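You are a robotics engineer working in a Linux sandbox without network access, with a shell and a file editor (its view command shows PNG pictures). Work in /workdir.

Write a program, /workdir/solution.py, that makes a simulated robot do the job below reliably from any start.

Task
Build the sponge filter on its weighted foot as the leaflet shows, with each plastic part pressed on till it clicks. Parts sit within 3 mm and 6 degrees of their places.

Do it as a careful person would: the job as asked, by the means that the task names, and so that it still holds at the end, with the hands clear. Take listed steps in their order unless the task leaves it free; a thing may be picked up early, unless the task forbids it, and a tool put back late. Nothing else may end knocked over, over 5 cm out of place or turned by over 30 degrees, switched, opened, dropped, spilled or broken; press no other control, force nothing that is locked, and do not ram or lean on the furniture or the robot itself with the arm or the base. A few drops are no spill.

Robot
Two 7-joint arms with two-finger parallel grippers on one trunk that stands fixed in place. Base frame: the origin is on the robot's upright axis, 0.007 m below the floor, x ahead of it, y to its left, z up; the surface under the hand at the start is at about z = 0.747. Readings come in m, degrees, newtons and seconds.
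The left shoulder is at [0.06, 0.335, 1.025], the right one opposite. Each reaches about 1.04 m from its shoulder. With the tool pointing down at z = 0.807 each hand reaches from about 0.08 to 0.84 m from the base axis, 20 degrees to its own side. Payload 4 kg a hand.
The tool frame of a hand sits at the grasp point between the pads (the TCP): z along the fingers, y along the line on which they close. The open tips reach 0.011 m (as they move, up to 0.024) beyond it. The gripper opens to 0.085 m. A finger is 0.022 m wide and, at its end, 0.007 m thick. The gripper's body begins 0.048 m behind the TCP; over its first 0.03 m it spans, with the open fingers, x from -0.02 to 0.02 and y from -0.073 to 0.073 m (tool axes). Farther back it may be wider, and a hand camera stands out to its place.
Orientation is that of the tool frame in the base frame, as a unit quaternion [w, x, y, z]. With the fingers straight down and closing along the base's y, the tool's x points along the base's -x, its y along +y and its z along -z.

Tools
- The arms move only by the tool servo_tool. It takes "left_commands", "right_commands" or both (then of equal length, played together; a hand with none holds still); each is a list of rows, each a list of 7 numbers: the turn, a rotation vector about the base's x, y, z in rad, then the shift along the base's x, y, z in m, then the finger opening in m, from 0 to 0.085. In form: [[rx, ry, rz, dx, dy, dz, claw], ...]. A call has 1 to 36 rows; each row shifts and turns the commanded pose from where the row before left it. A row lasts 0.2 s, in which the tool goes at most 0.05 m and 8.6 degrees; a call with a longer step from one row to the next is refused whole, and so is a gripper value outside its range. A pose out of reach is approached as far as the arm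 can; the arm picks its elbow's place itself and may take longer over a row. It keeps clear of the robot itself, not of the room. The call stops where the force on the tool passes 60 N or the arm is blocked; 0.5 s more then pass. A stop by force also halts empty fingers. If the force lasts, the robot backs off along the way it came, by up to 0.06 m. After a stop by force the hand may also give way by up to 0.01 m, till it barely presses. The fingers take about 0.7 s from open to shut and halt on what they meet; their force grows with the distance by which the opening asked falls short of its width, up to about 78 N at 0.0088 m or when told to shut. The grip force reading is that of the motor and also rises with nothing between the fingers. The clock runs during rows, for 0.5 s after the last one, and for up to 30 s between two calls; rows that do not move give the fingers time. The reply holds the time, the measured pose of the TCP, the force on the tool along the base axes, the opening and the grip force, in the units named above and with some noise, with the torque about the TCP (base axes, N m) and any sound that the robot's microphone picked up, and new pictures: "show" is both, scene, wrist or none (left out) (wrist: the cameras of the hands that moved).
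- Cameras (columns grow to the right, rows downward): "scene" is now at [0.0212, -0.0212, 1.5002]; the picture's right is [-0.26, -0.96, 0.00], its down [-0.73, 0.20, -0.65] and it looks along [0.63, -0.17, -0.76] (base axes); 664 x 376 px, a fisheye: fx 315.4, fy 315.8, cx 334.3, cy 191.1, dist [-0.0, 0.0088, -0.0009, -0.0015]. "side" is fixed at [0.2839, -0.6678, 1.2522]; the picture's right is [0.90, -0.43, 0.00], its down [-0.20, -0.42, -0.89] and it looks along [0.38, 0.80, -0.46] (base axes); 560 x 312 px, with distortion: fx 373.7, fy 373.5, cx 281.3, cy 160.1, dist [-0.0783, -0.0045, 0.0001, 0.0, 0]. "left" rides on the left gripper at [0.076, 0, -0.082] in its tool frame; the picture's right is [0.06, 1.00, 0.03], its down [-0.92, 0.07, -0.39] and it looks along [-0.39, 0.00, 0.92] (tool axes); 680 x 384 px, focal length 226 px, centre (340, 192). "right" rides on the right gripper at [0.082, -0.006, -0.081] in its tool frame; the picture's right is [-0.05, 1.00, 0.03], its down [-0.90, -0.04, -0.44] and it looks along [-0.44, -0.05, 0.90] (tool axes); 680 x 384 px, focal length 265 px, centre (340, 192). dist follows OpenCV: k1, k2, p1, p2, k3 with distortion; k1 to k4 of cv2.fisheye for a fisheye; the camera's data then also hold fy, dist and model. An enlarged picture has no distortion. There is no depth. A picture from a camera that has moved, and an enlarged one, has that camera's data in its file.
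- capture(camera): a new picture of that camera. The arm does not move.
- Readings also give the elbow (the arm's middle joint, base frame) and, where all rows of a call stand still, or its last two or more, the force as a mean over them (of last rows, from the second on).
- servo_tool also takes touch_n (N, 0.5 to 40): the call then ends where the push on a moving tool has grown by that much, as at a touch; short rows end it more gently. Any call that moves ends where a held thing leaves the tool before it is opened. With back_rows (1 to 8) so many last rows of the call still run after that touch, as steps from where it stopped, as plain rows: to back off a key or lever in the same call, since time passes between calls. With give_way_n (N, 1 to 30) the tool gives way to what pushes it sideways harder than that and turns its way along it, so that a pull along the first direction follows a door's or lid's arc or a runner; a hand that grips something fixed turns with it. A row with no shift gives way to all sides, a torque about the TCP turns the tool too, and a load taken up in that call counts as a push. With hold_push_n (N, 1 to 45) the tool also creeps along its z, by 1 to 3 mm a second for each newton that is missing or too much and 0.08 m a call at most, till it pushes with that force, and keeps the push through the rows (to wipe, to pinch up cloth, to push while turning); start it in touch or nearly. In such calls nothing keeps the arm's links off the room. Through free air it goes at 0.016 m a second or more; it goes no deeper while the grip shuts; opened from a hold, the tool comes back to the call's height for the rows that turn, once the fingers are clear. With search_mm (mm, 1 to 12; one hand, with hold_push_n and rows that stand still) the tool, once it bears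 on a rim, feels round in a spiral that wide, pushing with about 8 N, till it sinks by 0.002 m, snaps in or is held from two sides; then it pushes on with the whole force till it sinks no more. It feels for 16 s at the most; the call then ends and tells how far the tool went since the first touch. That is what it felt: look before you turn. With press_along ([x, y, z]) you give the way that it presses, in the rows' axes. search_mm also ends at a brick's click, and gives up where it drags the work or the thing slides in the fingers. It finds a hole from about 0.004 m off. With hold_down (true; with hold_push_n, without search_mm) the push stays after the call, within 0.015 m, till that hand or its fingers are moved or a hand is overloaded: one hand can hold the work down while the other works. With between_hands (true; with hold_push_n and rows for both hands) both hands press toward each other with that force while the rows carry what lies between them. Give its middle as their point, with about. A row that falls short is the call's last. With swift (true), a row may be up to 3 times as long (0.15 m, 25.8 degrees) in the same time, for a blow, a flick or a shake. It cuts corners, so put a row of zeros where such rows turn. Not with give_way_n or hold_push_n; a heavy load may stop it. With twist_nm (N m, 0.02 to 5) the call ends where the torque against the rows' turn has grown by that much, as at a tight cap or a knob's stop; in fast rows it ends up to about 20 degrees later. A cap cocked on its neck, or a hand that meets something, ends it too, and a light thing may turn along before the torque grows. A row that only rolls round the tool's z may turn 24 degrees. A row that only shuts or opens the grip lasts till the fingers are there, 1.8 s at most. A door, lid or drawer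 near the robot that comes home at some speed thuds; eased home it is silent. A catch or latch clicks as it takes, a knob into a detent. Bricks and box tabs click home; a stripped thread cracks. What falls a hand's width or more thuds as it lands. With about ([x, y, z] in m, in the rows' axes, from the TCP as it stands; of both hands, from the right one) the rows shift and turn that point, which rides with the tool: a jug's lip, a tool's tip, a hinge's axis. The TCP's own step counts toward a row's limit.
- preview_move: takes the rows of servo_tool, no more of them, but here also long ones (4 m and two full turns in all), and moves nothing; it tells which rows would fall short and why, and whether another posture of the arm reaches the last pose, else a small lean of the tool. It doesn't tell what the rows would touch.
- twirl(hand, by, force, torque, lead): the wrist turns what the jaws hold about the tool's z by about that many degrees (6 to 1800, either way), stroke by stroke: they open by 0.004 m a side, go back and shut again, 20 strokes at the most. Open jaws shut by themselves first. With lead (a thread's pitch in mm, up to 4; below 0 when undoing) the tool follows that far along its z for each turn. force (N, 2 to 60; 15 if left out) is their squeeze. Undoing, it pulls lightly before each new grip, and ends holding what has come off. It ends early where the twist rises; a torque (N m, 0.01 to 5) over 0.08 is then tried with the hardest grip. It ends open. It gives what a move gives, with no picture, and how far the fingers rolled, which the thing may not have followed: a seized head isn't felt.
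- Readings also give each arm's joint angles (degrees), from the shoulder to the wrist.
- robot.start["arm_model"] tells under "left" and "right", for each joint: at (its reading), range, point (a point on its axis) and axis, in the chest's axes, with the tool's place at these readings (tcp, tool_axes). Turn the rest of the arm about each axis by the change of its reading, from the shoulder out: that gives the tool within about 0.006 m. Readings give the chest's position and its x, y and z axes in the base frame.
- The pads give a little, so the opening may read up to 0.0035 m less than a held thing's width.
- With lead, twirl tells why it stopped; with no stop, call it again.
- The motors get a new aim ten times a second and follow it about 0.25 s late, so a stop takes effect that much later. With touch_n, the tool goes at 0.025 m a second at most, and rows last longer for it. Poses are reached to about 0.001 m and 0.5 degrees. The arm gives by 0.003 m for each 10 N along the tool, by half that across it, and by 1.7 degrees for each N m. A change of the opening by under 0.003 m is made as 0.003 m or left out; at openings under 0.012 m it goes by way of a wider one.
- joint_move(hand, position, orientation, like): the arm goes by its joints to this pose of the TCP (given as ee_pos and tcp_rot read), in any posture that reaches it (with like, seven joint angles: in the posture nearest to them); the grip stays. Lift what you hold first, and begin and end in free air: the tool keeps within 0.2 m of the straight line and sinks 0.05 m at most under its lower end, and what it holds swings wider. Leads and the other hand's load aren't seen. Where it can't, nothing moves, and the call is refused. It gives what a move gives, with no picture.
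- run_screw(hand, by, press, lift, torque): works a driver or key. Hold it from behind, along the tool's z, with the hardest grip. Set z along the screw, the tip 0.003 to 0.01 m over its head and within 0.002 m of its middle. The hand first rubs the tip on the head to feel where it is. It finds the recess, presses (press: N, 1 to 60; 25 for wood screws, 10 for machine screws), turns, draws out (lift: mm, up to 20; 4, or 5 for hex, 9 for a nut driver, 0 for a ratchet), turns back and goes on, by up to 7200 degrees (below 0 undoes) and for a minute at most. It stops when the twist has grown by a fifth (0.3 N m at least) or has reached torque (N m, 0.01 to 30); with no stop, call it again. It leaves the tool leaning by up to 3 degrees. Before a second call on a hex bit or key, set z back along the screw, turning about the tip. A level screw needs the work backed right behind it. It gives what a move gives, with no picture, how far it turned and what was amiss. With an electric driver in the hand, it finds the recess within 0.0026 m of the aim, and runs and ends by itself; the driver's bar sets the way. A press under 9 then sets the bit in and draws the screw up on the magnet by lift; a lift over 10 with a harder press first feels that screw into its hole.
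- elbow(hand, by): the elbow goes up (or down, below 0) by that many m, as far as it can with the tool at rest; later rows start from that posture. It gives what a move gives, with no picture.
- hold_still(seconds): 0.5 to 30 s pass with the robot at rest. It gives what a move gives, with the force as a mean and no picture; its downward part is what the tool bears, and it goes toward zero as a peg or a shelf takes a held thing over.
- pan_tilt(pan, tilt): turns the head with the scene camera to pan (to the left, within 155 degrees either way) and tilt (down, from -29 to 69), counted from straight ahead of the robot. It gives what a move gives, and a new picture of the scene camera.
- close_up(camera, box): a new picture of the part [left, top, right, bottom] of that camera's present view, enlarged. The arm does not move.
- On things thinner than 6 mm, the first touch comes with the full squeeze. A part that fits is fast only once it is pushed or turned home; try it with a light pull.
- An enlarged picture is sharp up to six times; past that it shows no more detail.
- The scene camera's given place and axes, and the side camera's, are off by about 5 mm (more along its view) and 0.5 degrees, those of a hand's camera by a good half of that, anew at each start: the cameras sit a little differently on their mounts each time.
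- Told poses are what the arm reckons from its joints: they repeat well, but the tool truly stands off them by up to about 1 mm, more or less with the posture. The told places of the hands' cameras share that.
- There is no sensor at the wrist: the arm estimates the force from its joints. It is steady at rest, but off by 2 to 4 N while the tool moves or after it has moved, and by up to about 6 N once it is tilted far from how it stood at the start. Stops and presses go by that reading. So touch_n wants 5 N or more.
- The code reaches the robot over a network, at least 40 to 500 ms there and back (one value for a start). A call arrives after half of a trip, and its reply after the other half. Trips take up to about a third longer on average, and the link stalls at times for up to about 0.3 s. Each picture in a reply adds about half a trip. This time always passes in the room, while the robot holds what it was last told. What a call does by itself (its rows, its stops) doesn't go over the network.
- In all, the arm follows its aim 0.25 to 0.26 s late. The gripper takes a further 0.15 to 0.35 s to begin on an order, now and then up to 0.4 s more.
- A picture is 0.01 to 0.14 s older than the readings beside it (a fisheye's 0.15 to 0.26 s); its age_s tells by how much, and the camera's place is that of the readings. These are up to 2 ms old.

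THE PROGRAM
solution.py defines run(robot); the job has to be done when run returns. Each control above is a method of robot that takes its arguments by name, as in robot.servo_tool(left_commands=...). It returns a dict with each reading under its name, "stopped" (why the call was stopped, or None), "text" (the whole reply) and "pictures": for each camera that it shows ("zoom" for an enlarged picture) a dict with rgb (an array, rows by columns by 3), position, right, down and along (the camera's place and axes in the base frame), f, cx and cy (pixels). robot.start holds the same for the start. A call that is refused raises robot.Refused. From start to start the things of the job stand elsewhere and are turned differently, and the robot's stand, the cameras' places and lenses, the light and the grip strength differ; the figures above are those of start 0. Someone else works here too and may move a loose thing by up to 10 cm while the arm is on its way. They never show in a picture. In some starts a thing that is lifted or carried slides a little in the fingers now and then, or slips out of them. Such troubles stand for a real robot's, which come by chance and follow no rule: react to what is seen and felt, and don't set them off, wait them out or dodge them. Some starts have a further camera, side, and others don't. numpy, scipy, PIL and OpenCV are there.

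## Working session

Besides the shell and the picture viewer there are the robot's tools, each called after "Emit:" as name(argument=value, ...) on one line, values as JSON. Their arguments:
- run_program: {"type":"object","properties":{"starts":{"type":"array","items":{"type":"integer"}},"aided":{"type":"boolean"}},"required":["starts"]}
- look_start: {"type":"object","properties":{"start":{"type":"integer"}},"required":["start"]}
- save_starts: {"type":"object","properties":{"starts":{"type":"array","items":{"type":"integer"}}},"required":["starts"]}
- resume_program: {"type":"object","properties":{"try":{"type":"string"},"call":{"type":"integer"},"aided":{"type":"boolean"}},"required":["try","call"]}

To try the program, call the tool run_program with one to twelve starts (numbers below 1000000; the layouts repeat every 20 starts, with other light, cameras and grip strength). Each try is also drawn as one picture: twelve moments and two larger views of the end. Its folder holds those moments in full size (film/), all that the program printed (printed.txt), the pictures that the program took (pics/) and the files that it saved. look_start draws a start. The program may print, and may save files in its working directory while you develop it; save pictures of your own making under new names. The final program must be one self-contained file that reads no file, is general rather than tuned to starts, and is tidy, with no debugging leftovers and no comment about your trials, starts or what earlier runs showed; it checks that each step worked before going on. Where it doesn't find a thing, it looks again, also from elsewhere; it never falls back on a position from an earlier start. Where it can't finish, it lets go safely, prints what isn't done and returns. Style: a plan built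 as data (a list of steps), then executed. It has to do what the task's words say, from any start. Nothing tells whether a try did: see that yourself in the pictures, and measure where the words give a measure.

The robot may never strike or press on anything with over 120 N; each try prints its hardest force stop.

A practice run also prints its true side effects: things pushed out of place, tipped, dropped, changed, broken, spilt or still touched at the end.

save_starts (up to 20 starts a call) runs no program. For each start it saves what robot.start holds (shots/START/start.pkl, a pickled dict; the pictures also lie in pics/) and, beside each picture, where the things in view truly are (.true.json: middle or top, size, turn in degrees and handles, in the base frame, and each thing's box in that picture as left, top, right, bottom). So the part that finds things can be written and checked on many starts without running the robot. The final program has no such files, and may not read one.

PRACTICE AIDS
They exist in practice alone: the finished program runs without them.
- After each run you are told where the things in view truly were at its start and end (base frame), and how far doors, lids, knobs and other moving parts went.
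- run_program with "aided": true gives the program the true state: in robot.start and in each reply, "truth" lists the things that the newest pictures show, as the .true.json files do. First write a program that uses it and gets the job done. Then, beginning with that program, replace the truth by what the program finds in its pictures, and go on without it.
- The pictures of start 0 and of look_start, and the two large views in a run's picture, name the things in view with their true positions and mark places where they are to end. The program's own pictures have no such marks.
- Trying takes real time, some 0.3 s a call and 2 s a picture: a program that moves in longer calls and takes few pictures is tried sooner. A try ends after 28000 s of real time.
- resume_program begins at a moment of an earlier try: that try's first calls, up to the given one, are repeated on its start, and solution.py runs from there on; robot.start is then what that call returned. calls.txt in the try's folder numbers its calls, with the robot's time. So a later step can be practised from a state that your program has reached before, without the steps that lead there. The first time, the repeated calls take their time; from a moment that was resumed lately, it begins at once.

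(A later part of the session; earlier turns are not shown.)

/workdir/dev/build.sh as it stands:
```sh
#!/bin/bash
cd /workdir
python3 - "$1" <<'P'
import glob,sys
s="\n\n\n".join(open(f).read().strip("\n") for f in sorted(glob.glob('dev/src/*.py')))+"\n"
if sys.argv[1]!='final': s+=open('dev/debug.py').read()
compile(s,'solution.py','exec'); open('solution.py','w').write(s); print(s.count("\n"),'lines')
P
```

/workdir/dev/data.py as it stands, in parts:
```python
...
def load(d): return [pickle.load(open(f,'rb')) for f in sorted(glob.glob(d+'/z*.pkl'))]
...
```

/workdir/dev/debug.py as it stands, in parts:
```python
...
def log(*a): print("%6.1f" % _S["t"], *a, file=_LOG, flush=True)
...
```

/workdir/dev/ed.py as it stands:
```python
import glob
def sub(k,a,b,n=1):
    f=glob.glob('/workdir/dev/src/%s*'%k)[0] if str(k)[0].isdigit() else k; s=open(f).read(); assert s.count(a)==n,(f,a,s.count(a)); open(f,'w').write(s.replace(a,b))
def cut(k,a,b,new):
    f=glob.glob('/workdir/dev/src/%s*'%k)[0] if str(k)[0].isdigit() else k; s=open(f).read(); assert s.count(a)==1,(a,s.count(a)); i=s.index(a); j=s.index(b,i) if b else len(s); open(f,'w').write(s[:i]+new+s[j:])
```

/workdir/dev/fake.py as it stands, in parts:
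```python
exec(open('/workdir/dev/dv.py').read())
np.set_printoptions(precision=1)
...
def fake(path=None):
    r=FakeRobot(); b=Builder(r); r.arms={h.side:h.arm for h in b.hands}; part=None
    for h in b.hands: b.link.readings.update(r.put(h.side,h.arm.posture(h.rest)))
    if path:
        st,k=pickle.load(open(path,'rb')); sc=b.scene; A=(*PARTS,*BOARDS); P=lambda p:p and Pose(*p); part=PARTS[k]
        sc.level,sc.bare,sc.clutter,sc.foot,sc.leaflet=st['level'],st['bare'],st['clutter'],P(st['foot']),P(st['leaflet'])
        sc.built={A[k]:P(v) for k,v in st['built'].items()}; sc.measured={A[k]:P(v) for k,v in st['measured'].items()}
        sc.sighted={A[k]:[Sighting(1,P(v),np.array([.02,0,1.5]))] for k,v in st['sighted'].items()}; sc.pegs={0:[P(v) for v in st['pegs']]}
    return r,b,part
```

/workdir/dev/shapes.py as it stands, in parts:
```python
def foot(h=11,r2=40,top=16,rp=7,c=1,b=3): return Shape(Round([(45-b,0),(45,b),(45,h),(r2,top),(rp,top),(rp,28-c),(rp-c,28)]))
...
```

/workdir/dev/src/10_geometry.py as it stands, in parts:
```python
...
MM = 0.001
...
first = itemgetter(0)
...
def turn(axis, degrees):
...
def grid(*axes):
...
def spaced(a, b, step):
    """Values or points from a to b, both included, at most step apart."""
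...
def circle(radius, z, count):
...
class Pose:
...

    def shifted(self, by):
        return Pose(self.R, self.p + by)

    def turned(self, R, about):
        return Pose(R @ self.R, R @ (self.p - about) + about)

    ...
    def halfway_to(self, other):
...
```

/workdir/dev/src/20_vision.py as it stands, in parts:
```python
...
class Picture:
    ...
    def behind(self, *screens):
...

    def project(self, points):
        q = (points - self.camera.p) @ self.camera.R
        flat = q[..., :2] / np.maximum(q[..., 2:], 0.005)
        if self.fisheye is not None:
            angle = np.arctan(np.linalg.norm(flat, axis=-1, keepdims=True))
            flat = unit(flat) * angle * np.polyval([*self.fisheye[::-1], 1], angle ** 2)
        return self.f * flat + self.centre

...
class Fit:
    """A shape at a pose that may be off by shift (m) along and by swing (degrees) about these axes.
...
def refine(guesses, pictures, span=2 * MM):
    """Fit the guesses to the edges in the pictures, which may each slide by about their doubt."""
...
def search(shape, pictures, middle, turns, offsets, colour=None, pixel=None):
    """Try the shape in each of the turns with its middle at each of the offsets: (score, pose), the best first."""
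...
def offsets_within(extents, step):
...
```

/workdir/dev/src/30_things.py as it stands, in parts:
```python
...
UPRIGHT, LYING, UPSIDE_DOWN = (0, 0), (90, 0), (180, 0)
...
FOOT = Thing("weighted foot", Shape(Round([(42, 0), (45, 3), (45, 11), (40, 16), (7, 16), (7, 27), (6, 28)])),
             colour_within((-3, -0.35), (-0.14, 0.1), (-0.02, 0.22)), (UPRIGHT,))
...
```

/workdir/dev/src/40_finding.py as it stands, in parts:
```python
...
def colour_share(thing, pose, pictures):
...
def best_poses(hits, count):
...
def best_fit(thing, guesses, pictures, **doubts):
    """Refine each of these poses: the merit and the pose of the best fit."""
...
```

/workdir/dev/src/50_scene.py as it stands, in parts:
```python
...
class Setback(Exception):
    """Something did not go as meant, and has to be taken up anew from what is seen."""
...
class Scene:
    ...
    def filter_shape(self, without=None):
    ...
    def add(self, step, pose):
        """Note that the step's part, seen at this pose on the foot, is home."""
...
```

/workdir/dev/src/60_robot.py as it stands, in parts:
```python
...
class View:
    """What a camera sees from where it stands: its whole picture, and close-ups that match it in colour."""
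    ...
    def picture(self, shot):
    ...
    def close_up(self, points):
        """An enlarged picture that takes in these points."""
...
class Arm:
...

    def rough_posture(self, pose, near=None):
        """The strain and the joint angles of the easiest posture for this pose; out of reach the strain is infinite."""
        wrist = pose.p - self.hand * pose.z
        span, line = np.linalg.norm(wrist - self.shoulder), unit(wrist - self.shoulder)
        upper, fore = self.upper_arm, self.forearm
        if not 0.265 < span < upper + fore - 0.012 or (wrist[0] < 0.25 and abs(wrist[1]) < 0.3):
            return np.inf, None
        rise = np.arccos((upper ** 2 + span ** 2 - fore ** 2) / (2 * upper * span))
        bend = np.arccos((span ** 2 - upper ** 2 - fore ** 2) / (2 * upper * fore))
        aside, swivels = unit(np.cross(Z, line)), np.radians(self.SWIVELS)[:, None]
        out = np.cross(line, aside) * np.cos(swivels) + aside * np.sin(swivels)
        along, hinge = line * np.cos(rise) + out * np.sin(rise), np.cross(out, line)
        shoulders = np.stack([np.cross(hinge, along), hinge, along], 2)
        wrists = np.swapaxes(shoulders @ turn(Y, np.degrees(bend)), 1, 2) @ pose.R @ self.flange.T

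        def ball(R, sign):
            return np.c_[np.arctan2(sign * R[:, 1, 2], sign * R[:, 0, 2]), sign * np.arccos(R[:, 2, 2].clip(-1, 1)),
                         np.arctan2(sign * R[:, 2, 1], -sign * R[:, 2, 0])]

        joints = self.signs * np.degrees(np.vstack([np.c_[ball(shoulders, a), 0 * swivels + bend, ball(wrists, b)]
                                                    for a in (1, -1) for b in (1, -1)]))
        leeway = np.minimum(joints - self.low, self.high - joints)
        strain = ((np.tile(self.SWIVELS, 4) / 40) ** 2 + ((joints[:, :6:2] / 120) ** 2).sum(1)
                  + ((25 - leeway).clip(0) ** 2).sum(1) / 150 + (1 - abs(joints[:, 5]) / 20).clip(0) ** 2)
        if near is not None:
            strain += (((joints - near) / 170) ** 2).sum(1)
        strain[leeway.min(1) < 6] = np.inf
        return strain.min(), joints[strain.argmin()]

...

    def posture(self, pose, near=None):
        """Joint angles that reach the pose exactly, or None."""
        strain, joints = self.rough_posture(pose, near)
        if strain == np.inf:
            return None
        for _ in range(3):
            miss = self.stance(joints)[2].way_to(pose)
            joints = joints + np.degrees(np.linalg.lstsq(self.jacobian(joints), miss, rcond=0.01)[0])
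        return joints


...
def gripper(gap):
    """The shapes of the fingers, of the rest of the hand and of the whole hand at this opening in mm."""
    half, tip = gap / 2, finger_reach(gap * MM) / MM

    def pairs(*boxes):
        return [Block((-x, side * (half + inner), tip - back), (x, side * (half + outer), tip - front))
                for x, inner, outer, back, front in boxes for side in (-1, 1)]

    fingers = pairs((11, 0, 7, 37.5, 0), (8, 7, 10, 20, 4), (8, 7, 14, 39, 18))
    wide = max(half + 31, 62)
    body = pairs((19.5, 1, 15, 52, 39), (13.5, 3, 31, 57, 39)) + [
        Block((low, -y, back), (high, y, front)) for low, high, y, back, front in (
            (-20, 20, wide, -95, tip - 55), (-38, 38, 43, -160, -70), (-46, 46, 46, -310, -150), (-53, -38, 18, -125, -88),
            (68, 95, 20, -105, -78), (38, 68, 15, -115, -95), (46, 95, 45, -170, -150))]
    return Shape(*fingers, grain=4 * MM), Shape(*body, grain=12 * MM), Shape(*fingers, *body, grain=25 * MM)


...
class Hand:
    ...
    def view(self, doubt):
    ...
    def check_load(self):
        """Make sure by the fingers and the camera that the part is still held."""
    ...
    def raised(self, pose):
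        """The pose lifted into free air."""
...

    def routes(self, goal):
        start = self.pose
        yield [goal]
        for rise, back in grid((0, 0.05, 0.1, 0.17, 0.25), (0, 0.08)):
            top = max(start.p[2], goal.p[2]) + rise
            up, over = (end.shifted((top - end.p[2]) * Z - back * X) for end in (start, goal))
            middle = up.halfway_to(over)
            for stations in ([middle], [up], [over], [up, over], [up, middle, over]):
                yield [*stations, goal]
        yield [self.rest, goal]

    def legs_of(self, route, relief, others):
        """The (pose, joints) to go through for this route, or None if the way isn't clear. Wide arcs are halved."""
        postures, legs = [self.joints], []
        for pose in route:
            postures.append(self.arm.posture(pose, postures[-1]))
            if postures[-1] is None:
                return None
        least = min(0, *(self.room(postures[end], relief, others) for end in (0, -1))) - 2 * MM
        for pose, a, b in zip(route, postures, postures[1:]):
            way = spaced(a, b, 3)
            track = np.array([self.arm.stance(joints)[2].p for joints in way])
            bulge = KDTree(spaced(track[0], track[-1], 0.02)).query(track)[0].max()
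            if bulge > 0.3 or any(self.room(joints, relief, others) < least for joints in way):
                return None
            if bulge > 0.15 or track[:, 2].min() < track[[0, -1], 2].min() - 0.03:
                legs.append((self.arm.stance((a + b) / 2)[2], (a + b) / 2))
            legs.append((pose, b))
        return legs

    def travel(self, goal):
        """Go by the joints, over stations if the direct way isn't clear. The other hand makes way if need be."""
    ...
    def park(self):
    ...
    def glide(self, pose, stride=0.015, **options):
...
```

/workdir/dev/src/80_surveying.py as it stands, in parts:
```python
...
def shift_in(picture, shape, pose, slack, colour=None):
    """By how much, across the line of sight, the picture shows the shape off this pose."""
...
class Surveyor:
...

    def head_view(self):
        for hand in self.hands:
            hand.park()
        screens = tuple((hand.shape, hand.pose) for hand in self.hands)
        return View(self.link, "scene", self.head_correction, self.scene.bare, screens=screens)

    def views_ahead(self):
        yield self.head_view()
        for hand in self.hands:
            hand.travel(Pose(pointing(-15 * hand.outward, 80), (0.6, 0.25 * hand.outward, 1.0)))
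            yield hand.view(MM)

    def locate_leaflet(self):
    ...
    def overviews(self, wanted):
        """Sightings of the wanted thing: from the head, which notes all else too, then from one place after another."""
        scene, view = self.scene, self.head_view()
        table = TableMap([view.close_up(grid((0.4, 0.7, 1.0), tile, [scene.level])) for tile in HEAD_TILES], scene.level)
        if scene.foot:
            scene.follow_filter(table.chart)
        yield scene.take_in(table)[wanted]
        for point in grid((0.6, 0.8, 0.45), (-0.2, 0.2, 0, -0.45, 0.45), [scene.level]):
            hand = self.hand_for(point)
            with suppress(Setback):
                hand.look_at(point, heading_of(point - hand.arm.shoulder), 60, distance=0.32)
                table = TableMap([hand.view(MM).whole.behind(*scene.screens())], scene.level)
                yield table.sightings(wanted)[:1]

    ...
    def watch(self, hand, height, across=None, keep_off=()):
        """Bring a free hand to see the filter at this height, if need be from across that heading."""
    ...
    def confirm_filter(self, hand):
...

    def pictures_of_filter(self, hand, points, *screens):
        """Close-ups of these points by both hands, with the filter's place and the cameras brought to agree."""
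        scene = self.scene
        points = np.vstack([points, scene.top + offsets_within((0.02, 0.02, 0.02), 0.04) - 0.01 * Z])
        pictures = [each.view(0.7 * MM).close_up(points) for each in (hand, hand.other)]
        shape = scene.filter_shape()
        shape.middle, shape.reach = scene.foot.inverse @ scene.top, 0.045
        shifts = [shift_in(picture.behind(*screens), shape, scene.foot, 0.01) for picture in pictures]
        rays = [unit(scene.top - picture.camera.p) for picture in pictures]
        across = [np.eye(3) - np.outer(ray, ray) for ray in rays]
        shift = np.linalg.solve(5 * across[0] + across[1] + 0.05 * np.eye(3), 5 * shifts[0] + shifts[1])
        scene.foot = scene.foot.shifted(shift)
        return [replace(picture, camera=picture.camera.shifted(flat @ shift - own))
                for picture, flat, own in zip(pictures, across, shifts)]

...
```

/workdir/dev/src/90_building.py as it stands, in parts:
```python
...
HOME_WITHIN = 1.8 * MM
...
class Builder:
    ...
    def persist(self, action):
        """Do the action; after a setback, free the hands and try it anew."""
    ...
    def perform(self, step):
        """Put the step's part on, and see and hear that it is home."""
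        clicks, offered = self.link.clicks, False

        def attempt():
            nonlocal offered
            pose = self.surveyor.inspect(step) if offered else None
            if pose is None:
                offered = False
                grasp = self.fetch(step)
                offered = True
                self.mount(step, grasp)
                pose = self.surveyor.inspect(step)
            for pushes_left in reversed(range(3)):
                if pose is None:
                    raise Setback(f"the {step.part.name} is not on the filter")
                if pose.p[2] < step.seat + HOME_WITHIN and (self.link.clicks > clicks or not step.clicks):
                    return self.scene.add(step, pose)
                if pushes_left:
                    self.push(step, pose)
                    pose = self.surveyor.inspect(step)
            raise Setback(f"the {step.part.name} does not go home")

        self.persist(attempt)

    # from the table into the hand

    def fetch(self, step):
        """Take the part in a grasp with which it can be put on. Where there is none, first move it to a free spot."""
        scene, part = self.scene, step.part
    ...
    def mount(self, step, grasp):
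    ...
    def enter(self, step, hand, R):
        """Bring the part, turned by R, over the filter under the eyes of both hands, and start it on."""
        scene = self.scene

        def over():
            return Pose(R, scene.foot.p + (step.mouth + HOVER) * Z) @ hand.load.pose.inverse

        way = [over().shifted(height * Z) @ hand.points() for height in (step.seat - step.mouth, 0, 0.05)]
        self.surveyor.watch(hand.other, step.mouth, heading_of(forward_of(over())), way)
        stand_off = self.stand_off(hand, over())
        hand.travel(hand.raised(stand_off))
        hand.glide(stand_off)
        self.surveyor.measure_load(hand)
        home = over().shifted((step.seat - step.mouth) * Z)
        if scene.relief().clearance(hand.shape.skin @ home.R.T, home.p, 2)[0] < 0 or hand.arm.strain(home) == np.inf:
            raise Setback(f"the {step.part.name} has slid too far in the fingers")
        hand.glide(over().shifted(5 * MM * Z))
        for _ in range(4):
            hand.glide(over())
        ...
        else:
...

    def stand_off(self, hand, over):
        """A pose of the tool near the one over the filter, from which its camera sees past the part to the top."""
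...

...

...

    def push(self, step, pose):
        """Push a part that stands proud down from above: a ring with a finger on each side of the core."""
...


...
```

Emit:
run_program(starts=[2], aided=true)

```text
start 2: the program ran to its end; ended at 427 s after 261 calls; force stops 0; side effects: none; picture: runs/013_start2/film.png
truly, at the start (base frame, m): weighted filter foot middle [0.682, 0.106, 0.748], turned -105.0 degrees; ceramic ring middle [0.718, 0.389, 0.753], turned -169.0 degrees; coarse sponge middle [0.587, 0.288, 0.761], turned -103.0 degrees; fine sponge middle [0.735, 0.295, 0.757], turned 86.0 degrees; air stone middle [0.574, -0.112, 0.758], turned -45.0 degrees; slotted core middle [0.729, -0.07, 0.793], turned 116.0 degrees; sponge cap middle [0.673, -0.118, 0.764], turned -39.0 degrees; lift tube middle [0.77, 0.011, 0.752], turned -89.0 degrees; outlet spout middle [0.601, 0.021, 0.755], turned -90.0 degrees; air inlet middle [0.6, -0.069, 0.751], turned -157.0 degrees; sponge board middle [0.638, 0.361, 0.738], turned -96.0 degrees; tube board middle [0.672, -0.047, 0.742], turned -93.0 degrees; teal t-shirt middle [0.767, -0.358, 0.769], its own corners (two of the hem, then the upper outer ends) [[0.794, -0.417, 0.735], [0.745, -0.368, 0.735], [0.773, -0.252, 0.735], [0.805, -0.332, 0.735]], the middle of its top edge [0.788, -0.341, 0.81], 17% lying open
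truly, at the end (base frame, m): weighted filter foot middle [0.679, 0.097, 0.748], turned -102.0 degrees; ceramic ring middle [0.718, 0.389, 0.753], turned -169.0 degrees; coarse sponge middle [0.587, 0.288, 0.761], turned -103.0 degrees; fine sponge middle [0.735, 0.295, 0.757], turned 86.0 degrees; air stone middle [0.574, -0.112, 0.758], turned -45.0 degrees; slotted core middle [0.679, 0.097, 0.8], turned 124.0 degrees; sponge cap middle [0.673, -0.118, 0.764], turned -39.0 degrees; lift tube middle [0.77, 0.011, 0.752], turned -89.0 degrees; outlet spout middle [0.601, 0.021, 0.755], turned -90.0 degrees; air inlet middle [0.6, -0.069, 0.751], turned -158.0 degrees; sponge board middle [0.638, 0.361, 0.738], turned -96.0 degrees; sponge filter leaflet middle [0.932, 0.097, 0.866], turned -90.0 degrees; tube board middle [0.672, -0.047, 0.742], turned -93.0 degrees; orange towel middle [0.73, 0.623, 0.755], its own corners [[0.637, 0.627, 0.735], [0.682, 0.539, 0.735], [0.751, 0.503, 0.737], [0.818, 0.701, 0.735]], 23% lying open
Setback: the slotted core does not come in line with the filter.
Setback: the left hand finds no clear way.
CRASH
```

```bash
cd /workdir; cat runs/013_start2/log.txt | cut -c1-200 | sed -n '10,/CRASH/p' | sed -E 's/ +/ /g; s/foot\[.*\] 0//' | awk '/ jm /{c++; if(c>8 && c<22) next} {print}'
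```

```text
 62.5 jm left [614. 206. 820.] [ -7. 50. 7. 113. 79. -55. -23.] 
 62.5 measured weighted foot 0.65 err[-0.5 0.8 0.4] tilt 0.2/0 0.1s d002
 67.8 jm left [622. 473. 988.] [ -5. 19. 10. 116. 42. -1. -14.] 
 71.6 jm left [ 360. 440. 1050.] [ -2. -13. 14. 120. 5. 52. -6.] 
 71.6 ===== slotted core
 71.6 follow True [681.5 106.8 734.4] 0.0s 
 71.6 map spon:1.18/1.18 spon:1.20/.58 ring:.95/.41 core:1.14/.73 cap:1.01/.43 spou:.93/.55 tube:1.01/.51 ston:1.16/.40 inle:.72/.45 boar:1.07/1.07 boar:.99/.98 3.6s d003
 84.6 jm right [ 651. -167. 1024.] [ 13. 19. -3. 111. -41. 1. 18.] 
 88.3 jm right [618. -39. 849.] [ 44. 49. -6. 102. -83. -51. 36.] 
 94.9 jm right [ 640. -103. 849.] [ 16. 44. -7. 122. -4. -40. 7.] 
 100.5 jm right [ 663. -168. 849.] [ -2. 49. 7. 103. 83. -51. -36.] 
 100.5 measured slotted core 0.62 err[ 1.1 -1.1 -0.4] tilt 0.2/0 0.5s d004
 100.5 measured board 0.70 err[ 1.2 -1.2 -3.1] tilt 0.0/0 0.7s d005
 100.5 pegs 2
 100.5 measured sponge cap 0.72 err[ 0.7 -1. -0.2] tilt 0.2/0 0.6s 
 100.5 measured lift tube 0.61 err[ 2.5 -0.5 0.1] tilt 88.7/90 0.8s 
 100.5 measured air inlet 0.73 err[ 0.4 -0.7 -1.1] tilt 89.7/90 0.6s 
 100.5 GRASP slotted core right cost 0.2 w 22/36 in tool [-68.6 -0. 31.2] pick tilt 75 roll 0 place tilt 75 hd 45 0.5s 6
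 112.3 jm right [719. -77. 880.] [ 14. 55. 0. 112. 17. -63. -4.] 
 112.3 again 0.64 [-1.6 -0.5 0.7] err[-0.5 -1.7 1.2] tilt 0.2/0 d007
 118.4 again 0.69 [-0.5 -0.2 -0.3] err[-1. -1.9 0.9] tilt 0.4/0 d008
 134.3 follow True [681.5 106.8 734.4] 0.0s 
 139.7 held 0.40 sup [69. 48.] d [ 5.2 6.9 -0.4] [ 4.3 -3.5 0. ] rel [-6. 9. 40.4] TRUE[ 0. 4. 38.] 0  d009
 145.7 held 0.54 sup [80. 55.] d [-4.6 -6.1 -0.2] [-4.8 4.8 -0. ] rel [ 2.7 -3.1 31.6] TRUE[ 5. -5. 30.] 5  d010
 150.4 held 0.41 sup [42. 49.] d [4. 4. 2.9] [ 3.7 -5. 0. ] rel [-5.3 4.9 35.8] TRUE[ 3. -3. 30.] 2  d011
 155.2 held 0.50 sup [45. 62.] d [-4.1 -4.9 -1.9] [-2.7 3.4 0. ] rel [ 3. -1.6 33. ] TRUE[ 8. -7. 28.] 4  d012
 159.8 held 0.51 sup [37. 59.] d [-0.1 1.6 0.3] [ 0.4 -0.2 0. ] rel [-3.9 2.2 34.7] TRUE[ 6. -8. 28.] 0  d013
 159.8 SETBACK the slotted core does not come in line with the filter
 166.2 follow True [684.3 100.1 728. ] 0.0s 
 169.7 held 0.52 sup [37. 59.] d [-0. 0.1 0.2] [-0.2 0. -0. ] rel [-5.2 3.8 37.9] TRUE[ 3. -6. 31.] 1  d014
 175.3 held 0.44 sup [35. 52.] d [ 4.7 5.2 -0. ] [ 4. -3.4 -0. ] rel [-3.9 9.8 39.3] TRUE[ 8. -10. 28.] 1  d015
 180.1 held NONE 0.27 sup [33.] d [-8.5 -8.2 -8.4] [-0.1 0.2 0. ] rel [ 3.9 0.2 31.9] TRUE[ 12. -20. 18.] 6  d016
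 180.1 SETBACK the slotted core sits badly in the fingers
 187.0 follow True [683.5 103.8 722.2] 0.0s 
 187.0 SETBACK the filter is not where it was
 189.1 follow True [687.2 93. 722.2] 0.0s 
 192.8 held 0.40 sup [39. 45.] d [-8. -6.8 -0.4] [-4.8 5. -0.1] rel [-0.9 0.8 33.9] TRUE[ 4. -14. 25.] 6  d017
 198.6 held 0.46 sup [38. 55.] d [ 0.2 -0.8 0.5] [ 0.1 -0. 0. ] rel [-8.8 2.6 37.8] TRUE[ 6. -16. 27.] 2  d018
 203.3 held 0.49 sup [40. 57.] d [0.3 0.2 1. ] [ 0.2 -0.5 0. ] rel [ 0.6 -5.1 25.4] TRUE[ 13. -18. 17.] 1  d019
 208.0 held 0.47 sup [39. 56.] d [-0.1 -0.7 -0.2] [-0.4 0. -0. ] rel [-1.9 -5.2 29.8] TRUE[ 13. -14. 24.] 1  d020
 212.6 held 0.50 sup [49. 56.] d [9.8 7.3 4.5] [ 0.5 -0.4 0. ] rel [10.7 0.3 31.9] TRUE[15. -9. 27.] 1  d021
 212.6 SETBACK the slotted core does not come in line with the filter
 234.1 follow True [682.4 107.3 733.3] 0.0s 
 239.4 follow True [682.4 107.3 733.3] 0.0s 
 239.4 INSPECT NONE 0.16 sup [16.] d [ 3.3 -3.3 13.6] [-0.2 0.2 0. ] rel [ 3.4 -3.2 29.6] TRUE[ 48. -178. 9.] 0  d022
 256.9 jm right [ 620. -250. 903.] [ 11. 28. 5. 125. 9. -20. 1.] 
 261.7 jm right [ 360. -440. 1050.] [ -2. -13. 14. 120. 5. 52. -6.] 
 261.7 follow True [682.4 107.4 733.5] 0.0s 
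 261.7 map spon:1.19/1.18 spon:1.19/.58 ring:.95/.35 core:1.15/.70 cap:1.02/.42 spou:.93/.55 tube:1.02/.51 ston:1.16/.43 inle:.72/.45 boar:1.07/1.06 boar:.99/.98 4.1s d023
 272.8 jm right [ 643. -143. 1027.] [ 21. 18. 4. 111. -39. 1. 15.] 
 276.4 jm right [618. -40. 849.] [ 44. 49. -6. 102. -83. -51. 37.] 
 283.1 jm right [ 641. -104. 849.] [ 16. 44. -7. 121. -4. -40. 7.] 
 288.6 jm right [ 663. -168. 849.] [ -2. 49. 7. 103. 83. -51. -36.] 
 288.6 measured slotted core 0.61 err[ 0.2 -0.3 1. ] tilt 0.0/0 0.5s d024
 288.6 measured board 0.71 err[ 1.1 -1.3 -3.1] tilt 0.0/0 0.7s d025
 288.6 pegs 2
 288.6 measured sponge cap 0.72 err[ 0.6 -1.2 -0.1] tilt 0.4/0 0.6s 
 288.6 measured lift tube 0.63 err[ 2.5 -1.2 -0.3] tilt 89.4/90 0.9s 
 288.6 measured air inlet 0.74 err[ 0.4 -0.9 -0.8] tilt 90.4/90 0.6s 
 288.6 GRASP slotted core right cost 0.2 w 22/36 in tool [-68.6 -0. 31.2] pick tilt 75 roll 0 place tilt 75 hd 50 0.6s 26
 300.4 jm right [718. -77. 880.] [ 14. 55. 0. 112. 17. -63. -4.] 
 300.4 again 0.63 [-0.7 -0.6 0.7] err[-0.5 -0.9 1.1] tilt 0.1/0 d027
 306.6 again 0.69 [-0.5 -0.3 -0.2] err[-1. -1.2 0.9] tilt 0.4/0 d028
 322.2 jm left [640. 272. 813.] [-30. 71. -10. 79. -67. 75. 148.] 
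 322.2 follow True [682.4 107.4 733.5] 0.0s 
 324.7 jm right [674. 98. 876.] [ 25. 58. 0. 102. 29. -56. -10.] 
 326.9 held 0.36 sup [63. 41.] d [ 6.1 8.5 -6.7] [ 9.8 -8.6 -0. ] rel [-8. 2.4 31.2] TRUE[ 0. 0. 17.] 1  d029
 333.8 held 0.39 sup [56. 44.] d [ -2. -4.8 -13.8] [-5.3 3.9 0. ] rel [ 3. 2.3 18.1] TRUE[ 8. 8. 20.] 13  d030
 338.8 held 0.32 sup [75. 42.] d [-1.8 -2.7 -8.8] [-5.8 4.8 0.1] rel [-1.9 9.9 21.1] TRUE[ 5. 5. 32.] 7  d031
 343.7 held 0.39 sup [44. 35.] d [-1.4 -0.6 0.5] [-0.3 0.8 0. ] rel [ 4.2 4. 36.4] TRUE[ 6. -6. 43.] 2  d032
 348.4 held 0.43 sup [80. 51.] d [0.5 1.2 0.7] [ 0.7 -0.3 0. ] rel [ 2.4 -7.7 27.3] TRUE[ 2. -10. 39.] 1  d033
 348.4 SETBACK the slotted core does not come in line with the filter
 355.7 jm left [642. 263. 816.] [-27. 70. -5. 80. -71. 78. 149.] 
 355.7 follow True [684.1 98.7 736.5] 0.0s 
 357.9 jm right [671. 83. 908.] [ 24. 54. 0. 104. 31. -57. -12.] 
 359.2 held 0.44 sup [75. 53.] d [-7.4 -7.2 4.6] [-3.2 3.3 -0. ] rel [-0.3 -3.6 43.9] TRUE[-1. -3. 49.] 1  d034
 365.1 held 0.69 sup [82. 78.] d [3.3 3.6 5. ] [ 4.3 -3.3 0.1] rel [ 0. 0.7 37.3] TRUE[ 0. 0. 37.] 5  d035
 369.9 held 0.69 sup [78. 79.] d [-0.1 -0.7 -1.5] [-0. -0.1 0. ] rel [ 0. -0.6 31.8] TRUE[ 0. -1. 31.] 1  d036
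 375.7 pr [-0.4 0. -2.6] [0. 0. 0.] [ 2.1 2.3 -0.3] 0.0217 32.0
 376.8 pr [ 0. 0.1 -4.4] [0.1 0.1 0.1] [ 1.7 2.2 -1.1] 0.0217 31.8
 377.9 pr [-0.2 -0.1 -7.1] [0. 0.1 0.1] [ 0.3 2.6 -1.2] 0.0217 32.1
 379.1 pr [-0.3 0.2 -9.4] [0. 0. 0.] [ 0.3 0.9 -0.9] 0.0217 32.1
 380.7 pr [-0.8 -0.1 -9. ] [ 0.1 -0.1 0. ] [ 1.3 2.4 -0.8] 0.0217 31.9
 380.7 pressed 9.4 of 9.0
 381.8 pr [ 0.2 0.2 -2.8] [-0.1 0.1 -0. ] [ 1.1 1.8 -1.2] 0.0217 32.3
 383.0 pr [ 0.2 0.2 -5.3] [-0.1 0.1 -0. ] [1.7 3.4 0.5] 0.0217 32.2
 384.1 pr [-0.1 0.2 -5.6] [ 0.1 -0.1 -0.1] [0.4 2.5 4.1] 0.0217 32.2
 385.3 pr [ 0.1 0.3 -5.6] [ 0.2 -0.2 -0.1] [-0.6 1.8 7.5] 0.0217 31.8
 386.6 pr [ 0. 0.2 -5.7] [ 0.3 -0.2 0. ] [ 3.1 2.4 10.4] 0.0217 32.1
 388.3 pr [-0.1 -0.1 -5.7] [ 0.4 -0.1 -0.1] [ 1.6 2.6 10.9] 0.0217 77.6
 389.5 pr [ 0. 0.1 -5.7] [ 0.3 -0. 0.1] [ 0.6 2.2 14. ] 0.0217 77.4
 390.7 pr [-0.4 0.2 -5.7] [ 0.1 -0.3 0. ] [ 2. 2.3 19.2] 0.0217 77.9
 391.9 pr [-0.1 0. -5.7] [ 0.3 -0. 0.1] [ 0.2 2.8 24. ] 0.0217 77.3
 393.0 pr [-0.4 0. -5.8] [ 0.3 -0.1 0.2] [ 0.3 2.7 28. ] 0.0217 77.5
 394.3 pr [ 0. 0.6 -5.8] [-0.1 0.1 -0.2] [ 1.7 2. 33.9] 0.0217 77.7
 395.9 ! servo_tool stopped in row 1 (right hand): the arm was blocked; the comm heard snap
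 395.9 pr [ 0.3 -0.2 -6.7] [ 0.4 0.1 -0.1] [-3. 0. 1.4] 0.0217 77.1
 397.5 pr [ 0.3 -0.2 -6.7] [ 0.4 0.1 -0.1] [-2.9 0.5 2. ] 0.0217 77.3
 397.5 pressed 6.7 of 8.9
 407.7 jm right [542. -11. 803.] [ 23. 69. -4. 132. 14. -94. 9.] 
 407.7 follow True [680.3 96. 733.6] 0.0s 
 414.7 jm right [ 619. -259. 901.] [ 10. 28. 5. 126. 10. -21. 1.] 
 419.6 jm right [ 360. -440. 1050.] [ -2. -13. 14. 120. 5. 52. -6.] 
 419.6 SETBACK the left hand finds no clear way
 427.2 jm right [ 360. -440. 1050.] [ -2. -13. 14. 120. 5. 52. -6.] 
 427.2 SETBACK the left hand finds no clear way
 427.2 CRASH Traceback (most recent call last):
```

```bash
cd /workdir; python3 dev/mont.py v/a.png 1 1 1 runs/013_start2/d0{09,29,35}*.jpg
```

```text
(no output)
```

View /workdir/v/a.png

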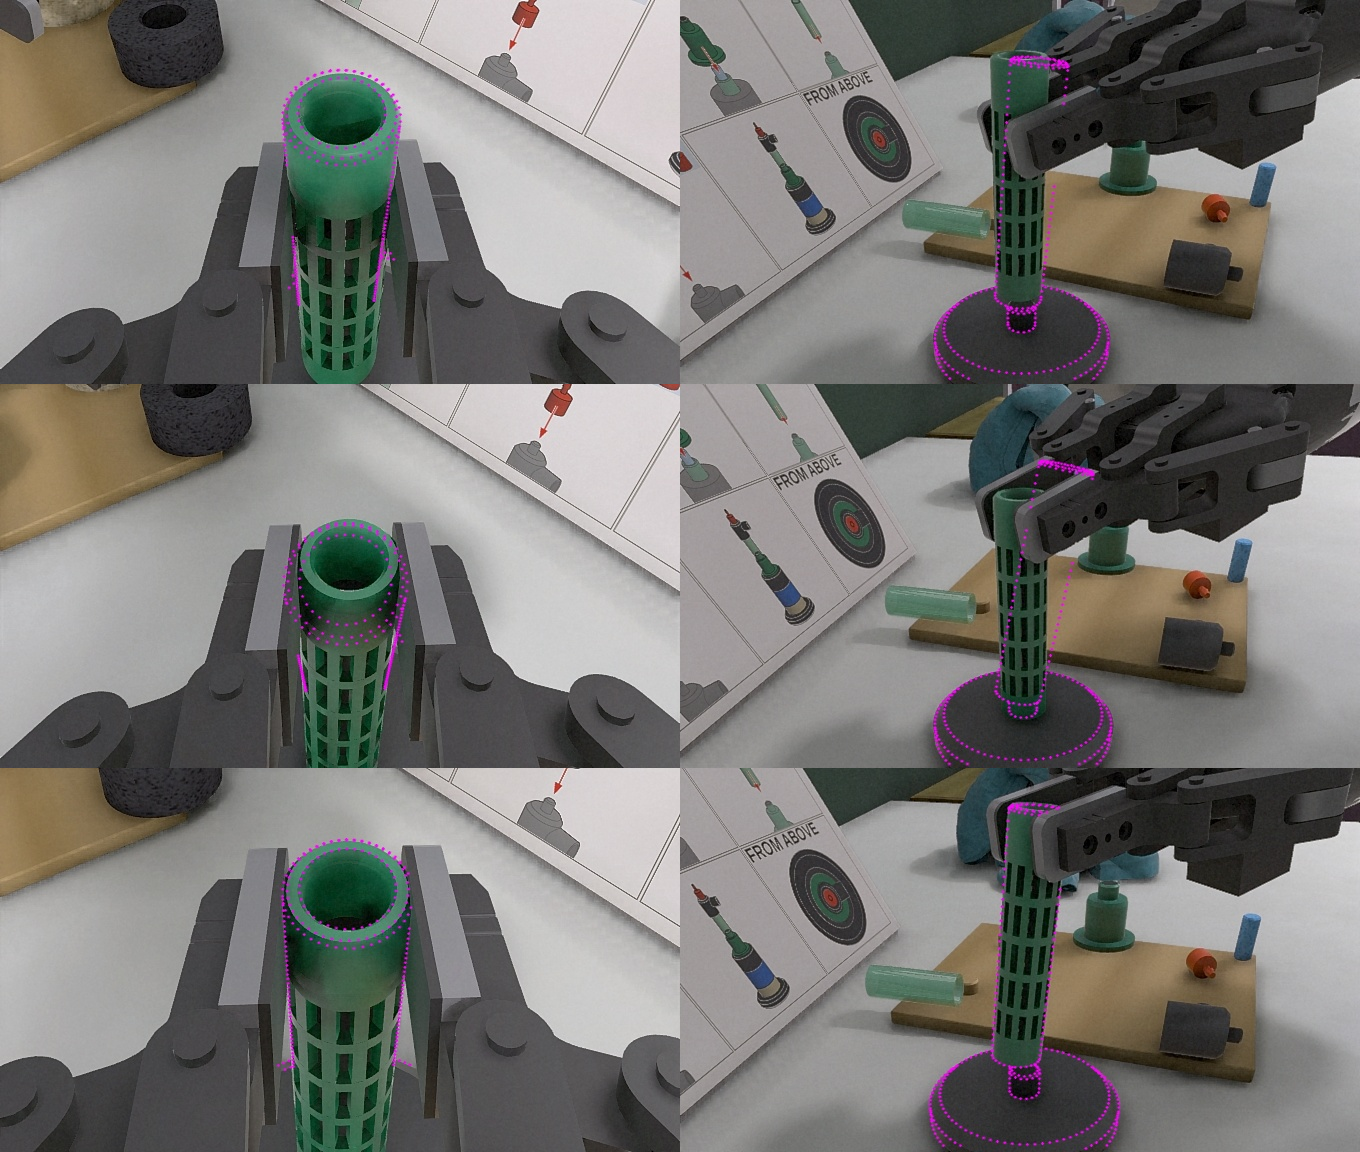

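```bash
cd /workdir; python3 - <<'E'
import sys; sys.path.insert(0,'/workdir/dev')
from ed import *
sub(60,'''    wide = max(half + 31, 62)
    body = pairs((19.5, 1, 15, 52, 39), (13.5, 3, 31, 57, 39)) + [''','''    body = pairs((19.5, 1, 15, 72, 39), (13.5, 3, 31, 57, 39), (13.5, 15, max(31, 62 - half), 75, 55)) + [''')
sub(60,'(-20, 20, wide, -95, tip - 55)','(-20, 20, max(half + 31, 62), -95, -48)')
sub(60,'def rough_posture(self, pose, near=None):','def rough_posture(self, pose, near=0, within=np.inf):')
sub(60,'''        if near is not None:
            strain += (((joints - near) / 170) ** 2).sum(1)
''','''        strain += (((joints - near) / within) ** 2).sum(1)
''')
sub(60,'''    def posture(self, pose, near=None):
        """Joint angles that reach the pose exactly, or None."""
        strain, joints = self.rough_posture(pose, near)
''','''    def posture(self, pose, near, within=170):
        """Joint angles that reach the pose exactly, best within so many degrees of those near; or None."""
        strain, joints = self.rough_posture(pose, near, within)
''')
cut(60,'    def routes(self','        least = min(0','''    def routes(self, goal):
        """Lists of (pose, joints) that lead to the goal, the most direct first."""
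        arm, start, now = self.arm, self.pose, self.joints
        for within in (170, 40):
            last = arm.posture(goal, now, within)
            if last is None:
                return
            yield [(goal, last)]
            for rise, back in grid((0, 0.05, 0.1, 0.17, 0.25), (0, 0.08)):
                top = max(start.p[2], goal.p[2]) + rise
                a, b = (end.shifted((top - end.p[2]) * Z - back * X) for end in (start, goal))
                up, middle, over, rest = ((pose, arm.posture(pose, near, 60)) for pose, near in (
                    (a, now), (a.halfway_to(b), (now + last) / 2), (b, last), (self.rest, 0)))
                for stations in ([middle], [up], [over], [up, over], [up, middle, over], [up, rest, over])[:5 + (rise > 0.15)]:
                    if all(joints is not None for _, joints in stations):
                        yield [*stations, (goal, last)]

    def legs_of(self, route, relief, others):
        """The route with its wide arcs halved, or None if the way isn't clear."""
        postures, legs = [self.joints, *(joints for _, joints in route)], []
''')
sub(60,'for pose, a, b in zip(route, postures, postures[1:]):','for (pose, b), a in zip(route, postures):')
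sub('dev/fake.py','h.arm.posture(h.rest)','h.arm.posture(h.rest,0)')
sub(20,'''    def project(self, points):''','''    def shifted(self, by):
        """The picture as if the camera, and all that is in its way, stood elsewhere."""
        return replace(self, camera=self.camera.shifted(by), screens=[(shape, pose.shifted(by)) for shape, pose in self.screens])

    def project(self, points):''')
sub(80,'''    def head_view(self):
        for hand in self.hands:
            hand.park()
        screens = tuple((hand.shape, hand.pose) for hand in self.hands)
        return View(self.link, "scene", self.head_correction, self.scene.bare, screens=screens)

    def views_ahead(self):
        yield self.head_view()
''','''    def head_view(self):
        screens = tuple((hand.shape, hand.pose) for hand in self.hands)
        return View(self.link, "scene", self.head_correction, self.scene.bare, screens=screens, doubt=0.7 * MM)

    def clear_head_view(self):
        for hand in self.hands:
            hand.park()
        return self.head_view()

    def views_ahead(self):
        yield self.clear_head_view()
''')
sub(80,'scene, view = self.scene, self.head_view()','scene, view = self.scene, self.clear_head_view()')
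cut(80,'    def pictures_of_filter',None,'''    def pictures_of_filter(self, watcher, points, *screens):
        """Close-ups of these points from the watching hand and from the head, brought to agree with the filter's place."""
        scene, shape = self.scene, self.scene.filter_shape()
        shape.middle, shape.reach = scene.foot.inverse @ scene.top, 0.045
        points = np.vstack([points, scene.top + grid((-0.03, 0.03), (-0.03, 0.03), (-0.035, 0))])
        pictures = [view.close_up(points) for view in (watcher.view(0.7 * MM), self.head_view())]
        shifts = [shift_in(picture.behind(*screens), shape, scene.foot, 0.01) for picture in pictures]
        return [replace(picture, camera=picture.camera.shifted(-shift)) for picture, shift in zip(pictures, shifts)]

    def part_at_filter(self, part, pictures, guesses, **doubts):
        """The pose of a part near one of the guesses, fitted together with the filter's top; None if it isn't there."""
        scene, socket = self.scene, self.scene.socket
        in_view = [picture.behind(*scene.screens()) for picture in pictures]
        sure, pose = best_fit(part, guesses, in_view, **doubts)
        if sure < 0.3 or colour_share(part, pose, in_view) < 0.25:
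            return None
        rest = [(scene.filter_shape(without=socket), scene.foot)] if socket is not FOOT else []
        top, fit = refine([Fit(socket.shape, scene.foot @ scene.built[socket], 0.1 * MM, np.array([0.3, 0.3, 5])),
                           Fit(part.shape, pose, **doubts)], [picture.behind(*rest) for picture in pictures], 1.2 * MM)
        if top.support < 0.25:
            raise Setback("the top of the filter is not to be seen")
        return fit.pose.shifted(scene.top - top.pose @ (socket.shape.height * Z))

    def measure_load(self, hand):
        """See how the part sits in the fingers, in such a way that its place against the filter comes out true."""
        scene, part, tool = self.scene, hand.load.part, hand.pose
        shape, held = part.shape, tool @ hand.load.pose
        middle = held @ shape.middle
        points = middle + 1.4 * (held @ shape.corners - middle)
        own, others = hand.view(2 * MM).close_up(points), self.pictures_of_filter(hand.other, points, (shape, held))
        in_view = [picture.behind(*scene.screens()) for picture in (own, *others)]
        turns = [turn(tool.y, angle) @ held.R for angle in spaced(-30, 30, np.degrees(1.2 * MM / shape.reach))]
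        offsets = offsets_within((0.012, 0.004, 0.012), 0.6 * MM) @ tool.R.T
        hits = [hit for drop in (0, 0.018) for hit in search(shape, in_view, middle - drop * Z, turns, offsets, part.colour, 0.6 * MM)]
        guesses = best_poses(hits, 3)
        own = replace(own.shifted(-shift_in(own, shape, guesses[0], 3 * MM, part.colour)), doubt=MM)
        pose = self.part_at_filter(part, [own, *others], guesses, shift=5 * MM, swing=np.array([0.5, 10, 0.5]), axes=tool.R)
        if pose is None:
            hand.check_load()
            raise Setback(f"the {part.name} sits badly in the fingers")
        hand.load.pose = tool.inverse @ pose

    def inspect(self, step, watcher):
        """The pose of the step's part on the foot; None if it isn't on the filter."""
        scene, part, shape = self.scene, step.part, step.part.shape
        self.confirm_filter(watcher)
        span = np.vstack([circle(shape.radius + 0.005, z, 8) for z in (step.seat - 0.01, step.mouth + shape.height)])
        pictures = self.pictures_of_filter(watcher, scene.foot @ span)
        in_view = [picture.behind(*scene.screens()) for picture in pictures]
        offsets = offsets_within((0.003, 0.003, 0.007), 0.5 * MM)
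        hits = [search(shape, in_view, scene.foot @ shape.middle + height * Z, part.turns(*UPRIGHT), offsets, part.colour, 0.6 * MM)[0]
                for height in spaced(step.seat, step.mouth, 0.012)]
        pose = self.part_at_filter(part, pictures, best_poses(hits, 3), swing=10)
        return pose and scene.foot.inverse @ pose
''')
cut(90,'        clicks, offered = self.link.clicks, False','        self.persist(attempt)','''        clicks, offered = self.link.clicks, False

        def look():
            watcher = max(self.hands, key=lambda hand: hand.opening)
            self.surveyor.watch(watcher, step.mouth)
            return self.surveyor.inspect(step, watcher)

        def attempt():
            nonlocal offered
            pose = look() if offered else None
            if pose is None:
                offered = False
                grasp = self.fetch(step)
                offered = True
                self.mount(step, grasp)
                pose = self.surveyor.inspect(step, grasp.hand.other)
            for pushes_left in reversed(range(3)):
                if pose is None:
                    raise Setback(f"the {step.part.name} is not on the filter")
                if pose.p[2] < step.seat + HOME_WITHIN and (self.link.clicks > clicks or not step.clicks):
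                    return self.scene.add(step, pose)
                if pushes_left:
                    self.push(step, pose)
                    pose = look()
            raise Setback(f"the {step.part.name} does not go home")

''')
sub(90,'''        stand_off = self.stand_off(hand, over())
        hand.travel(hand.raised(stand_off))
        hand.glide(stand_off)
''','''        hand.travel(hand.raised(over()))
''')
cut(90,'    def stand_off','    def push','')
E
dev/build.sh; cat > dev/L <<'E'
#!/bin/bash
# usage: L runnumber [grep -v pattern]
for d in /workdir/runs/$1*; do echo "#### $(basename $d)"; grep -vE "${2:- jm | pr | follow True| map | pegs 2}" $d/log.txt | sed -E 's/ +/ /g; s/\[ /[/g; s/ \]/]/g; s/foot\[.*\] 0//' | cut -c1-190; done
E
chmod +x dev/L
```

```text
1999 lines
```

Emit:
run_program(starts=[2], aided=true)

```text
start 2: the program ran to its end; ended at 377 s after 180 calls; force stops 0; side effects: none; picture: runs/014_start2/film.png
truly, at the start (base frame, m): weighted filter foot middle [0.682, 0.106, 0.748], turned -105.0 degrees; ceramic ring middle [0.718, 0.389, 0.753], turned -169.0 degrees; coarse sponge middle [0.587, 0.288, 0.761], turned -103.0 degrees; fine sponge middle [0.735, 0.295, 0.757], turned 86.0 degrees; air stone middle [0.574, -0.112, 0.758], turned -45.0 degrees; slotted core middle [0.729, -0.07, 0.793], turned 116.0 degrees; sponge cap middle [0.673, -0.118, 0.764], turned -39.0 degrees; lift tube middle [0.77, 0.011, 0.752], turned -89.0 degrees; outlet spout middle [0.601, 0.021, 0.755], turned -90.0 degrees; air inlet middle [0.6, -0.069, 0.751], turned -157.0 degrees; sponge board middle [0.638, 0.361, 0.738], turned -96.0 degrees; tube board middle [0.672, -0.047, 0.742], turned -93.0 degrees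; teal t-shirt middle [0.767, -0.358, 0.769], its own corners (two of the hem, then the upper outer ends) [[0.794, -0.417, 0.735], [0.745, -0.368, 0.735], [0.773, -0.252, 0.735], [0.805, -0.332, 0.735]], the middle of its top edge [0.788, -0.341, 0.81], 17% lying open
truly, at the end (base frame, m): weighted filter foot middle [0.682, 0.106, 0.748], turned -105.0 degrees; ceramic ring middle [0.718, 0.389, 0.753], turned -169.0 degrees; coarse sponge middle [0.587, 0.288, 0.761], turned -103.0 degrees; fine sponge middle [0.735, 0.295, 0.757], turned 86.0 degrees; air stone middle [0.574, -0.112, 0.758], turned -45.0 degrees; slotted core middle [0.681, 0.107, 0.801], turned 138.0 degrees; sponge cap middle [0.673, -0.118, 0.764], turned -39.0 degrees; lift tube middle [0.77, 0.011, 0.752], turned -89.0 degrees; outlet spout middle [0.601, 0.021, 0.755], turned -90.0 degrees; air inlet middle [0.6, -0.069, 0.751], turned -157.0 degrees; sponge board middle [0.638, 0.361, 0.738], turned -96.0 degrees
Setback: the filter is not where it was.
Setback: the filter is not where it was.
Setback: the filter is not where it was.
Setback: the filter is not where it was.
Setback: the filter is not where it was.
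Stopped, as the filter is not where it was. Not put on: slotted core, ceramic ring, coarse sponge, fine sponge, air stone, sponge cap, lift tube, outlet spout, air inlet.
```

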